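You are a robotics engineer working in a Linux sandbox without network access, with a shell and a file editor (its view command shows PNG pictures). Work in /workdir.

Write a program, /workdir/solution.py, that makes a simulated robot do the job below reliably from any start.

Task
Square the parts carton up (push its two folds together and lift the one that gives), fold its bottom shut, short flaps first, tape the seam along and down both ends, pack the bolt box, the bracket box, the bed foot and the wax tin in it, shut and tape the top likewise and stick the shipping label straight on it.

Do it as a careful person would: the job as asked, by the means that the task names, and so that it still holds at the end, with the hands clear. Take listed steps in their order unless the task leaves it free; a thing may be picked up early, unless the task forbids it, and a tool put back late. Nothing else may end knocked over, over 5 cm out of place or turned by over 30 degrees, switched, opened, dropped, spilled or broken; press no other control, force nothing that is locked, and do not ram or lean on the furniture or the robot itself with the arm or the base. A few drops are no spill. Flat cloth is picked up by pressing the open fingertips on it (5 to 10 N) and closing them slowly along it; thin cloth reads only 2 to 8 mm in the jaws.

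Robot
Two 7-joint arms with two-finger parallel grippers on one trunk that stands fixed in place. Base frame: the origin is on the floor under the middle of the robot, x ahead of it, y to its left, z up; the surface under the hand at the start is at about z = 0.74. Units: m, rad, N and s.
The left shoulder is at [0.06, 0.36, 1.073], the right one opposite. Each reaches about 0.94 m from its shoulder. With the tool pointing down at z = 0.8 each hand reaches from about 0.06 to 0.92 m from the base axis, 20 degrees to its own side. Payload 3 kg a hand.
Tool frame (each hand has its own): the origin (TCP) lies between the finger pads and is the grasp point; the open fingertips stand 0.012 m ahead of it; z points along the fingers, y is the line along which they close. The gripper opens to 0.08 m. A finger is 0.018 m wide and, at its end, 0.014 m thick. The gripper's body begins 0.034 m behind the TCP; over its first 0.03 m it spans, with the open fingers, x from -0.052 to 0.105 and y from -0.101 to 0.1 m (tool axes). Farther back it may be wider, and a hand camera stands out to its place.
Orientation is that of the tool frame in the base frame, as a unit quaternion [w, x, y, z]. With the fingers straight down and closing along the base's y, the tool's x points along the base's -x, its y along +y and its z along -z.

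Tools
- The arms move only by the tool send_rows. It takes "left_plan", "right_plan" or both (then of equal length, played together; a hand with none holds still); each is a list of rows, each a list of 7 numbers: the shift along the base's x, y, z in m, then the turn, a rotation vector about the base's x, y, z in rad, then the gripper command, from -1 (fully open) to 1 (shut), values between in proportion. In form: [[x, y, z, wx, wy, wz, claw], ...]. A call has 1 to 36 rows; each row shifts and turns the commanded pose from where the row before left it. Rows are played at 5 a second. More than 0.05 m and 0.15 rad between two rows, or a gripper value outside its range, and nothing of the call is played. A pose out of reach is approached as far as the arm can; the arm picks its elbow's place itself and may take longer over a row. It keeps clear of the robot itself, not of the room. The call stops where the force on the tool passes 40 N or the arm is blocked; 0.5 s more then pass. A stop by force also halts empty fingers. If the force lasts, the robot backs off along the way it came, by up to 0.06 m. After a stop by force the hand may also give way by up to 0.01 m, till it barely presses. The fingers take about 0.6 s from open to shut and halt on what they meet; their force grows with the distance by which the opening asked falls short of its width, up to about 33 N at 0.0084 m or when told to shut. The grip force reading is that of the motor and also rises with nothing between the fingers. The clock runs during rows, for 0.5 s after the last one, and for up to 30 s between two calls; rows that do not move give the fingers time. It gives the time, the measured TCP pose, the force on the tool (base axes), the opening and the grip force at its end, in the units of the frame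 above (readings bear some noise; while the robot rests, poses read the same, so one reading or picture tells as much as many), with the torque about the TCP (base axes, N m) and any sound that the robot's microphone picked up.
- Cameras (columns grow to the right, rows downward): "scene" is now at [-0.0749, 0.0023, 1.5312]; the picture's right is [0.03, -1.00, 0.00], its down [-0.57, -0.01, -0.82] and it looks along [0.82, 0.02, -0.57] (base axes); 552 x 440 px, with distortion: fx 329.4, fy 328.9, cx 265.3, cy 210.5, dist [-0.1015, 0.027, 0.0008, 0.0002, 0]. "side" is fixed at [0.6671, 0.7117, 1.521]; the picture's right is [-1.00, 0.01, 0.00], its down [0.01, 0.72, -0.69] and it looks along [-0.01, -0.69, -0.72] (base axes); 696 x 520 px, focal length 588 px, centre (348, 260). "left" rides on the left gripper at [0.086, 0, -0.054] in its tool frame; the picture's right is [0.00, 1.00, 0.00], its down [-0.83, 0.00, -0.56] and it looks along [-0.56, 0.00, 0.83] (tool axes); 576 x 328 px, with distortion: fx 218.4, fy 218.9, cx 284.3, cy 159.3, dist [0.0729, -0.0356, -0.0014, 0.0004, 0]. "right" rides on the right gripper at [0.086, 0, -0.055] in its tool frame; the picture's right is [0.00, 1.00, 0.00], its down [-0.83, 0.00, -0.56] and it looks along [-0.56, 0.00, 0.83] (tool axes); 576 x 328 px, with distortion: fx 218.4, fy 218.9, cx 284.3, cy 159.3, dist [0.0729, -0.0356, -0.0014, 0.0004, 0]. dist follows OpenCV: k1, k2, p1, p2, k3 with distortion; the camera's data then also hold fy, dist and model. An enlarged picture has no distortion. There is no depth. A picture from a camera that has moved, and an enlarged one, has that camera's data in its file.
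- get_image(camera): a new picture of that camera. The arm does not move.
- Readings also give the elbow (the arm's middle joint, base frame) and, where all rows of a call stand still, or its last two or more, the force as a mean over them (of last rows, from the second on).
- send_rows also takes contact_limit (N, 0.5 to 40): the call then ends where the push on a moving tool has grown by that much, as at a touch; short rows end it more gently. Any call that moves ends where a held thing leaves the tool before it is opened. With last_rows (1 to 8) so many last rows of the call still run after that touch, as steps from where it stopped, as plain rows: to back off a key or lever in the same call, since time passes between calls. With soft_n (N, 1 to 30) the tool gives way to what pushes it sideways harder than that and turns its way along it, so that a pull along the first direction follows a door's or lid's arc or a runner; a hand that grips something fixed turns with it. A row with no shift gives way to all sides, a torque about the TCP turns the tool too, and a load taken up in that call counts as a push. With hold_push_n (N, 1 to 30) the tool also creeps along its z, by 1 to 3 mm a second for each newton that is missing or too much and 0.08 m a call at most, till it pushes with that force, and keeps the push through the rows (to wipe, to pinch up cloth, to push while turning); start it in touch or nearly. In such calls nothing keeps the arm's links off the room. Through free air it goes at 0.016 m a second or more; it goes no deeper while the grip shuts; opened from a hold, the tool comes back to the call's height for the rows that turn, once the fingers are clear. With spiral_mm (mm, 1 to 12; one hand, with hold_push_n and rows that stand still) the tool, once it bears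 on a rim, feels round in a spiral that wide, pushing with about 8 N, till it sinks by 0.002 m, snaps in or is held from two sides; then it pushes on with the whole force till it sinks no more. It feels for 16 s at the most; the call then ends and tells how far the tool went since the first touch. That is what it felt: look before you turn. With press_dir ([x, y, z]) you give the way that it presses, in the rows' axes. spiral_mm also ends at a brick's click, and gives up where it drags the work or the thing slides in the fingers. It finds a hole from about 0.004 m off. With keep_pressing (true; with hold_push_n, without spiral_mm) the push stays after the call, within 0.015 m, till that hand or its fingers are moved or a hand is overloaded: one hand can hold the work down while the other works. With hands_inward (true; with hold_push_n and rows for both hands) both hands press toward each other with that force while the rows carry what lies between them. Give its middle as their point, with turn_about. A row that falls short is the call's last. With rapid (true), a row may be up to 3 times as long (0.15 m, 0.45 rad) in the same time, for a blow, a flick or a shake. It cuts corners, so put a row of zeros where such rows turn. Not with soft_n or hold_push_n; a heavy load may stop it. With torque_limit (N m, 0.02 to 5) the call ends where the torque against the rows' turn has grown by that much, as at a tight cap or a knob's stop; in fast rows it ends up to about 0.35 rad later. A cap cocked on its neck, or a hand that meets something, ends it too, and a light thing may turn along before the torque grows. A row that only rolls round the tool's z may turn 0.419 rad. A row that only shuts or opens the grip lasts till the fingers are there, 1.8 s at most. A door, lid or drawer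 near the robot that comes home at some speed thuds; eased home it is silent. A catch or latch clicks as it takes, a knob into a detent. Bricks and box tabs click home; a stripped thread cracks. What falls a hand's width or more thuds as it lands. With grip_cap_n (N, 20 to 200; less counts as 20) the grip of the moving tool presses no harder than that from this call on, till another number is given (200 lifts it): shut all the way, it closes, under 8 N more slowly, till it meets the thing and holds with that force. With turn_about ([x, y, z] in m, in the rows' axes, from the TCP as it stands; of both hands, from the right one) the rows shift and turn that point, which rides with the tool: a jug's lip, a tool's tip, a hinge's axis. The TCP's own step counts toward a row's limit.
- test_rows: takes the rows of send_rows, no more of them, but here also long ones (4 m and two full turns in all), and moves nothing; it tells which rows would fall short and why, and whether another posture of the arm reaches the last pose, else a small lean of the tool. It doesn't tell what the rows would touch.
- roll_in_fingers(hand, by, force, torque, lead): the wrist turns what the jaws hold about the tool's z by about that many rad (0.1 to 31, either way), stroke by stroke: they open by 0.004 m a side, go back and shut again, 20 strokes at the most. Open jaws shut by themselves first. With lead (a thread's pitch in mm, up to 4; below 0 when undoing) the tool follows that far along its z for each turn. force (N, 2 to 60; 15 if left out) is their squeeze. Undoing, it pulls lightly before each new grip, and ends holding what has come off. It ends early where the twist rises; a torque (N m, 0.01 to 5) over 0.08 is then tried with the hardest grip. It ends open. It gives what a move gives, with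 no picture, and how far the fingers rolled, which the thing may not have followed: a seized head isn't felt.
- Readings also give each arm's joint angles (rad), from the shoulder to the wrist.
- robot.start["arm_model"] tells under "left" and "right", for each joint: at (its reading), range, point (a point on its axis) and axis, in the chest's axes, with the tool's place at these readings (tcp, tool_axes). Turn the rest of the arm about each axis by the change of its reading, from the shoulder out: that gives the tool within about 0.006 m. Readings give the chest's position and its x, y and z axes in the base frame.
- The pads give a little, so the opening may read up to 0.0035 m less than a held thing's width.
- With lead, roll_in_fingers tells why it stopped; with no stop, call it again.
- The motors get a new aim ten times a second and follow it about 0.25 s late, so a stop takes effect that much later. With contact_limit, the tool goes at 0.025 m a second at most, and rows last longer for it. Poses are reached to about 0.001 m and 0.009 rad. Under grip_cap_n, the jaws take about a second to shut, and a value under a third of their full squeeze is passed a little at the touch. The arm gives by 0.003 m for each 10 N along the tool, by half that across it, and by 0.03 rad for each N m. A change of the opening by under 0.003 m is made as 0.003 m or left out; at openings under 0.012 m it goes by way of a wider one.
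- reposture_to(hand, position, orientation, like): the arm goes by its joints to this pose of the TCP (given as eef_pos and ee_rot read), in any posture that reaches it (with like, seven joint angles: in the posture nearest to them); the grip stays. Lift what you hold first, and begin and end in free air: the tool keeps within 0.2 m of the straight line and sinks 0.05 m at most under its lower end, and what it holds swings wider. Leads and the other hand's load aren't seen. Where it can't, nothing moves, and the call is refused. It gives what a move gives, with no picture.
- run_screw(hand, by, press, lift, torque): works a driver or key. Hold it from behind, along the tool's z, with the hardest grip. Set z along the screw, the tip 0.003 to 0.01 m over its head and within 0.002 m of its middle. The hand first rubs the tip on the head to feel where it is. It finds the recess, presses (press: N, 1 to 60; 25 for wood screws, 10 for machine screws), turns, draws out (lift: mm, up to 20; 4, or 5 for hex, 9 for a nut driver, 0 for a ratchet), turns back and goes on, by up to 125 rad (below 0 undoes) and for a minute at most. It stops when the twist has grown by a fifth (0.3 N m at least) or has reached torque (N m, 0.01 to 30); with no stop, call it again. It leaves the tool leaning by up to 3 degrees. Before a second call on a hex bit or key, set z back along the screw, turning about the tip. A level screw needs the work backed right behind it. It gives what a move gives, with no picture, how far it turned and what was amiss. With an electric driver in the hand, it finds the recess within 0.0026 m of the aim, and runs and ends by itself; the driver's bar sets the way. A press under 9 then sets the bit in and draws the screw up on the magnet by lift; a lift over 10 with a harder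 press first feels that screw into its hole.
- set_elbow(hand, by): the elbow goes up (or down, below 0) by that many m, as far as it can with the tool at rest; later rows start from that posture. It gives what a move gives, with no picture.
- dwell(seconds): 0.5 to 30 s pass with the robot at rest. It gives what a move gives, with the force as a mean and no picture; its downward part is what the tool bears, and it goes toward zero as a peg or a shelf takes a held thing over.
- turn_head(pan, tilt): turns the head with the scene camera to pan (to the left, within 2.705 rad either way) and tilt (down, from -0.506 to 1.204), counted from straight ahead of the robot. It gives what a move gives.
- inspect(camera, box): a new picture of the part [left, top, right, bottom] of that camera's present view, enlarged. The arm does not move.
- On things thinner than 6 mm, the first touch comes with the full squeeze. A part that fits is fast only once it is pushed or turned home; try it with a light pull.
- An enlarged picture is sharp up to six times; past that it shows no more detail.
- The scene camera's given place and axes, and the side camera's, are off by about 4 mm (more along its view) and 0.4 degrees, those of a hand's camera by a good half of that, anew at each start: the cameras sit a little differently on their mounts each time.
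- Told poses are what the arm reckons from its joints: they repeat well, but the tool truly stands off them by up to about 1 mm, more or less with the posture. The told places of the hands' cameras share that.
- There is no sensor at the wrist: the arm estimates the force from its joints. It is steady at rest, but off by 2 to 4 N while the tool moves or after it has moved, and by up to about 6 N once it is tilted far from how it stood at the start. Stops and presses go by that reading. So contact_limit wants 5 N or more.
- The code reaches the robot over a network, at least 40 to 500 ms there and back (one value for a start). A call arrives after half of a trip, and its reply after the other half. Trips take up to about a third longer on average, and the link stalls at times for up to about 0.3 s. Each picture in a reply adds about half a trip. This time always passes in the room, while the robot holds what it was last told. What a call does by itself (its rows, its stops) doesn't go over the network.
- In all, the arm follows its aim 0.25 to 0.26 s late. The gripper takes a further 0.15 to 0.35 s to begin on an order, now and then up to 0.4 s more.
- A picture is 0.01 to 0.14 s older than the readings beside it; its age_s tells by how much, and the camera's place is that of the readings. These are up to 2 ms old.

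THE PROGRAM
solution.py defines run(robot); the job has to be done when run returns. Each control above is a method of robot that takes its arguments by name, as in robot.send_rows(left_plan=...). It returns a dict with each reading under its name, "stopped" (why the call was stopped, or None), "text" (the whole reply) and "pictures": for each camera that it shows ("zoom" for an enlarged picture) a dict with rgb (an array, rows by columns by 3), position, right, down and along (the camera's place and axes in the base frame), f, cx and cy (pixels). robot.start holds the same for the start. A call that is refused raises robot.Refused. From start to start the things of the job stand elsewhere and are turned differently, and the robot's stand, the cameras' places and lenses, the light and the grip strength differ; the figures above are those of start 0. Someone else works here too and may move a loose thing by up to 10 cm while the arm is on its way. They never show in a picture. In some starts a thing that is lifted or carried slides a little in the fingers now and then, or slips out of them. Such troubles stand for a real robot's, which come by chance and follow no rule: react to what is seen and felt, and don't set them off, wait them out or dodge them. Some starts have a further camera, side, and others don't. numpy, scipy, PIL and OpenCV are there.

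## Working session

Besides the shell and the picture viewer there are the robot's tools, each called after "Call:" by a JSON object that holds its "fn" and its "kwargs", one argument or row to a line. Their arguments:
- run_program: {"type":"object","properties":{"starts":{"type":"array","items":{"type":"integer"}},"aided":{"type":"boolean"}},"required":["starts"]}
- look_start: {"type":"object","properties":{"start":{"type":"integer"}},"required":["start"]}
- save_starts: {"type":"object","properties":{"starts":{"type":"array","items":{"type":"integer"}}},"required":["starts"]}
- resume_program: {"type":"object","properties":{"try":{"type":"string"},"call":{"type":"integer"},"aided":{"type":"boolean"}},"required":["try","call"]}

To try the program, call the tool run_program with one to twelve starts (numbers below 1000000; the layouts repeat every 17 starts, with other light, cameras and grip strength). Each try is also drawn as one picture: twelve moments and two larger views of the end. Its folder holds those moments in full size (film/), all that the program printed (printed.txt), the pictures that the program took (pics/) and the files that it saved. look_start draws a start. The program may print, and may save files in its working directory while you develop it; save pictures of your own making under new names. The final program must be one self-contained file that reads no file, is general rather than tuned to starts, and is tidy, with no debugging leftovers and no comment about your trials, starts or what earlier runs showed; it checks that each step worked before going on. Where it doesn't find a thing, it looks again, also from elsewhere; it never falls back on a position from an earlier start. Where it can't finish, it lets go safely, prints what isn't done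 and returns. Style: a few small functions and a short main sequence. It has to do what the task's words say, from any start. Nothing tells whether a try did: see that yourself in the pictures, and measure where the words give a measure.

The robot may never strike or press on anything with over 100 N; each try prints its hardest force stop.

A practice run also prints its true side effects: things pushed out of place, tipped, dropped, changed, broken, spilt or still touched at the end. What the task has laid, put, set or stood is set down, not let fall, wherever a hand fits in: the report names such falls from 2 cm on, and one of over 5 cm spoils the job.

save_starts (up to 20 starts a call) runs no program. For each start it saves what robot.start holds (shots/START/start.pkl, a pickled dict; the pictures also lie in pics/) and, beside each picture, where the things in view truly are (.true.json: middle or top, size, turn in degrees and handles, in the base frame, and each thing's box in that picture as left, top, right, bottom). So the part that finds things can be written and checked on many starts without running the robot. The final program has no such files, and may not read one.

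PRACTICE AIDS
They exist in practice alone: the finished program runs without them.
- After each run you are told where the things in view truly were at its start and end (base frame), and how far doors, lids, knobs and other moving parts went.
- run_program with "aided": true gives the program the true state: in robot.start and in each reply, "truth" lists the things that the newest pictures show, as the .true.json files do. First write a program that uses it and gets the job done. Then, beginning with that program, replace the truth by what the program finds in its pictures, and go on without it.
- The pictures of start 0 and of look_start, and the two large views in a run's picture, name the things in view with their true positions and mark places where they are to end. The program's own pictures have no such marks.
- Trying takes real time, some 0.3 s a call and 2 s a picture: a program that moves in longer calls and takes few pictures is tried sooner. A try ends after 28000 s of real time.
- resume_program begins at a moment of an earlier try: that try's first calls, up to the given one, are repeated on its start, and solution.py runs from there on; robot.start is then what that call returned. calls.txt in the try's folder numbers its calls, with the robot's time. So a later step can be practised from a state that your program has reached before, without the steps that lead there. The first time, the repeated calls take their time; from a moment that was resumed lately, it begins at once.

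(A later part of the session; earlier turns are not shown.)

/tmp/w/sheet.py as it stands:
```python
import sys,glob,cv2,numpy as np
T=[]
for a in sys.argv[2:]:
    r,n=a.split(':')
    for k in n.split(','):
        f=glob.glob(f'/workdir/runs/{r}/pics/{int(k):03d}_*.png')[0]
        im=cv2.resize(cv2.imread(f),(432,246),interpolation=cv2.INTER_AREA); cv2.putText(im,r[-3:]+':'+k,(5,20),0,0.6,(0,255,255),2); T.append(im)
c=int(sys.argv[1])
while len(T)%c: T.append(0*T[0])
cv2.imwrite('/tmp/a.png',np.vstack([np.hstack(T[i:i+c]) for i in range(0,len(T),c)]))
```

```bash
cd /workdir && python3 /tmp/w/sheet.py 3 080_start254:256,265,268,334,338,351,359,364,367 080_start258:332,352,357,367,369,370 && sed -n 295,303p runs/080_start254/calls.txt; sed -n 930,973p solution.py; sed -n 1016,1075p solution.py
```

```text
295 690.8 s send_rows
296 692.6 s send_rows
297 694.9 s send_rows
298 696.8 s send_rows
299 703.0 s send_rows
300 707.1 s reposture_to
301 710.9 s reposture_to
302 711.2 s get_image
303 711.8 s get_image


def grip_gun(rig, gun):
    rig.move(right=[on_gun(gun, back=0.05), on_gun(gun)], speed=0.015)
    grip_handle(rig)
    return firm_hold(rig, Hold(), along=0.003, across=0.003, up=0.003)


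def swing_up(gun, hold):
    """Poses that raise the handle of the lifted gun while its head stays low over the table."""
    flat, raised = on_gun(gun, hold, up=0.045), roller_at(Place(0.76, -0.24, -25), hold, 0, 0.8, 15)
    turn = Rotation.from_matrix(raised.R @ flat.R.T).as_rotvec()
    return [Pose(flat.p + (raised.p - flat.p) * [share, share, sin(90 * share)],
                 Rotation.from_rotvec(turn * share).as_matrix() @ flat.R) for share in np.linspace(0, 1, 7)]


def lift_gun(rig, gun, hold):
    rig.move(right=swing_up(gun, hold), speed=0.02, turn=0.1)
    return firm_hold(rig, hold)


def on_both_flaps(carton, height, across=0.0):
    return at(carton.point(-0.075, across, carton.rim + height), tool(carton.yaw, -12), gap=OPEN)


def hold_shut(rig, carton):
    rig.reposture("left", on_both_flaps(carton, 0.15), ELBOW_OUT["left"])
    rig.move(left=on_both_flaps(carton, 0.07))
    rig.move(left=on_both_flaps(carton, 0.008), speed=0.014)
    rig.press("left", on_both_flaps(carton, 0.006), 0.011)


def facing_end(carton, side):
    """A hand whose camera sees the end wall on its side."""
    return Pose(carton.point(-side * HALF_L, 0, carton.rim + 0.15) + [-0.02, side * 0.15, 0], tool(-90 * side), OPEN)


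def press_roller(rig, pose, give, direction):
    depth = rig.press("right", pose, give, direction)
    if depth > 0.023:
        raise Snag("the roller does not meet the carton")
    return depth


    rig.move(right=[roller(wall, down, 45), roller(wall - 0.002, down, 25)], turn=0.08)
    rig.move(right=roller(wall - 0.038, down, 20), speed=0.01)


def lay_hanging(rig, rest, flip=180):
    """Pitches the hand till the hanging gun's head swings forward, then brings the handle back and down."""
    def hand(ahead, height, pitch):
        return Pose(rest.point(HANDLE_END + ahead, HANDLE.across, TABLE + height),
                    spin(Z, rest.yaw) @ spin(Y, pitch) @ tool(flip))

    arc = [hand(0.26 * (1 - sin(a)), 0.029 * sin(a) + HANGING * cos(a), a / 2 - 67) for a in range(10, 91, 10)]
    start = hand(0.05, HANGING + 0.05, 25)
    for R in rig.aim["right"].R, start.R:
        rig.travel(start.p[2], right=Pose(start.p, R))
    rig.move(right=[hand(0.15, HANGING + 0.04, -62), *arc], speed=0.02)
    rig.grip("right", 0.06)
    rig.move(right=shifted(arc[-1], 0.06 * Z), speed=0.02)


def lay_gun_down(rig, carton, rest, hold):
    """Brings the gun back over the carton and then low over the table, minding how it sits in the fingers."""
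    hold = see_hold(rig, hold)
    over, beyond = (roller_at(carton, hold, along, carton.rim + 0.045, 15, across)
                    for along, across in ((0.03, -0.08), (0.12, -0.12)))
    rig.move(right=[shifted(rig.aim["right"], (over.p - rig.aim["right"].p) * Z), over], speed=0.03)
    rig.lower_elbow("right", carton.rim + 0.22)
    rig.move(right=[beyond, swing_up(rest, hold)[-1]], speed=0.03, turn=0.1)
    hold = see_hold(rig, hold)
    if hold is SLID:
        return lay_hanging(rig, rest)
    rig.move(right=swing_up(rest, hold)[::-1], speed=0.03, turn=0.1)
    rig.move(right=on_gun(rest, hold), speed=0.008)
    rig.grip("right", 0.06)
    rig.move(right=[on_gun(rest, hold, back=0.07), on_gun(rest, up=0.2)], speed=0.03)


def put_gun_back(rig, carton, rest, hold):
    """Lays the gun down as it now sits in the fingers, and looks anew if that is halted."""
    for _ in range(3):
        with suppress(Snag):
            if rig.holds("right"):
                lay_gun_down(rig, carton, rest, hold)
    if rig.holds("right"):
        rig.back_off(["right"])


# ---------------------------------------------------------------- planning grasps

def balls(xs, ys, zs, radius):
    return [(x, y, z, radius) for x in xs for y in ys for z in zs]


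# The hand as balls in the tool frame: body, camera, plug, last link and, at the end, the fingers.
HAND = np.array(balls((-0.018, 0, 0.018), np.linspace(-0.089, 0.089, 11), (-0.046, -0.07, -0.093), 0.012)
                + balls((0.079, 0.095), (-0.006, 0.006), (-0.059, -0.072), 0.011)
                + balls((-0.041,), (-0.03, 0, 0.03), (-0.053, -0.07), 0.012)
                + balls((0,), (0,), (-0.15, -0.18, -0.21), 0.052)
                + balls((0,), (-0.045, 0.045), (0.002, -0.012, -0.027), 0.01))
FLOOR = TABLE + CARD
```

View /tmp/a.png

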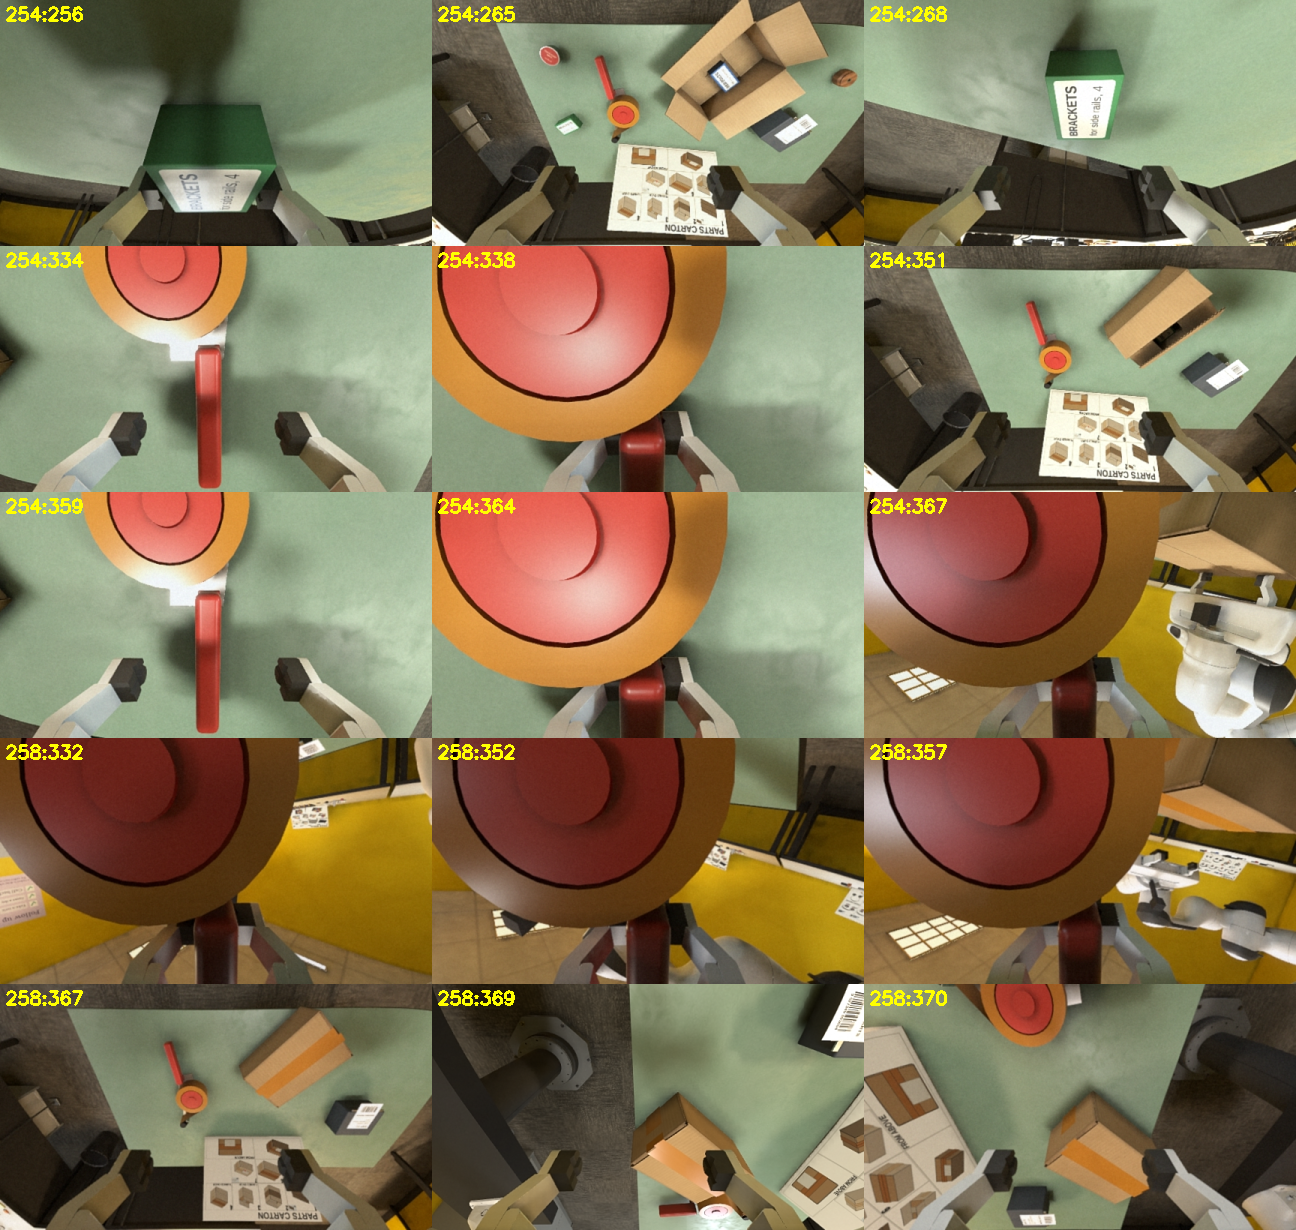

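```bash
cd /workdir && python3 - <<'EOF'
import cv2,glob,numpy as np
T=[]
for r,n in (('258',369),('258',441),('254',422),('258',370),('258',442),('254',423)):
    f=glob.glob(f'runs/080_start{r}/pics/{n:03d}_*.png')[0]
    im=cv2.imread(f)
    x=250 if 'left' in f else 230
    c=cv2.resize(im[130:260,x:x+150],None,fx=2.8,fy=2.8,interpolation=cv2.INTER_CUBIC)
    cv2.putText(c,f'{r}:{n}',(4,20),0,0.7,(255,255,255),2); T.append(c)
cv2.imwrite('/tmp/b.png',np.vstack([np.hstack(T[:3]),np.hstack(T[3:])]))
EOF
md5sum solution.py runs/080_start254/solution.py
```

```text
402997d3e5517f450b70c719feaa71ea  solution.py
402997d3e5517f450b70c719feaa71ea  runs/080_start254/solution.py
```

View /tmp/b.png

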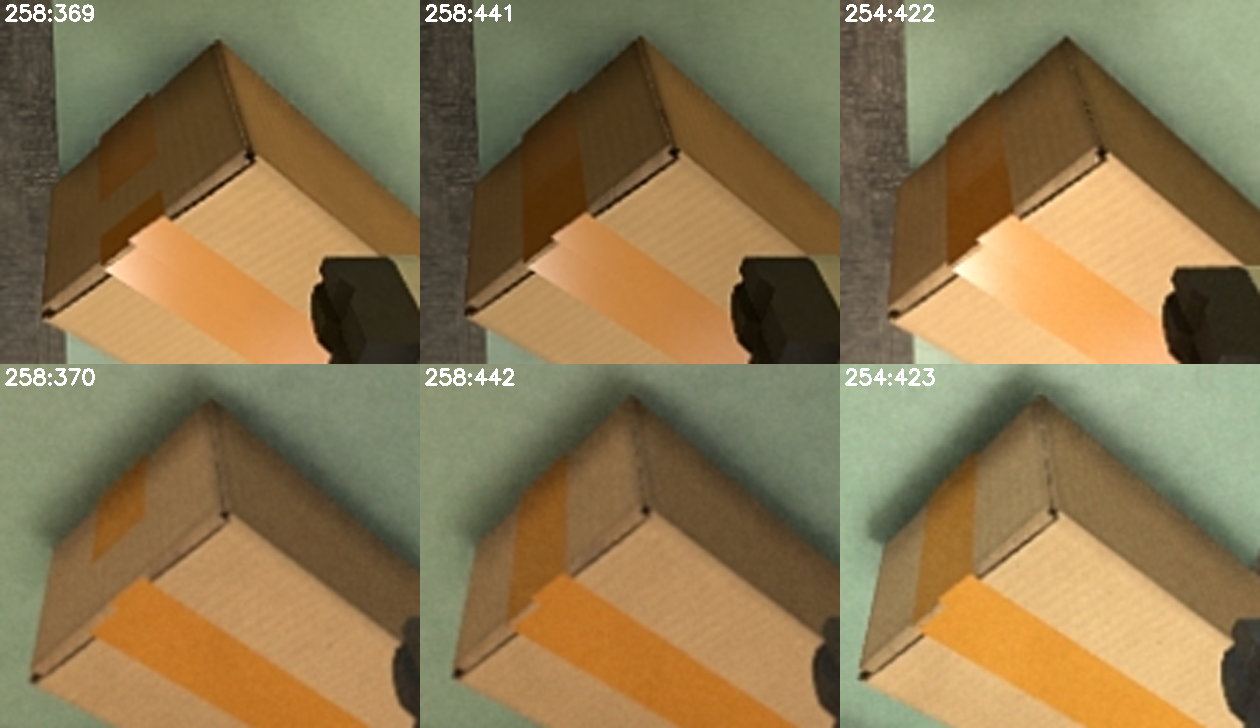

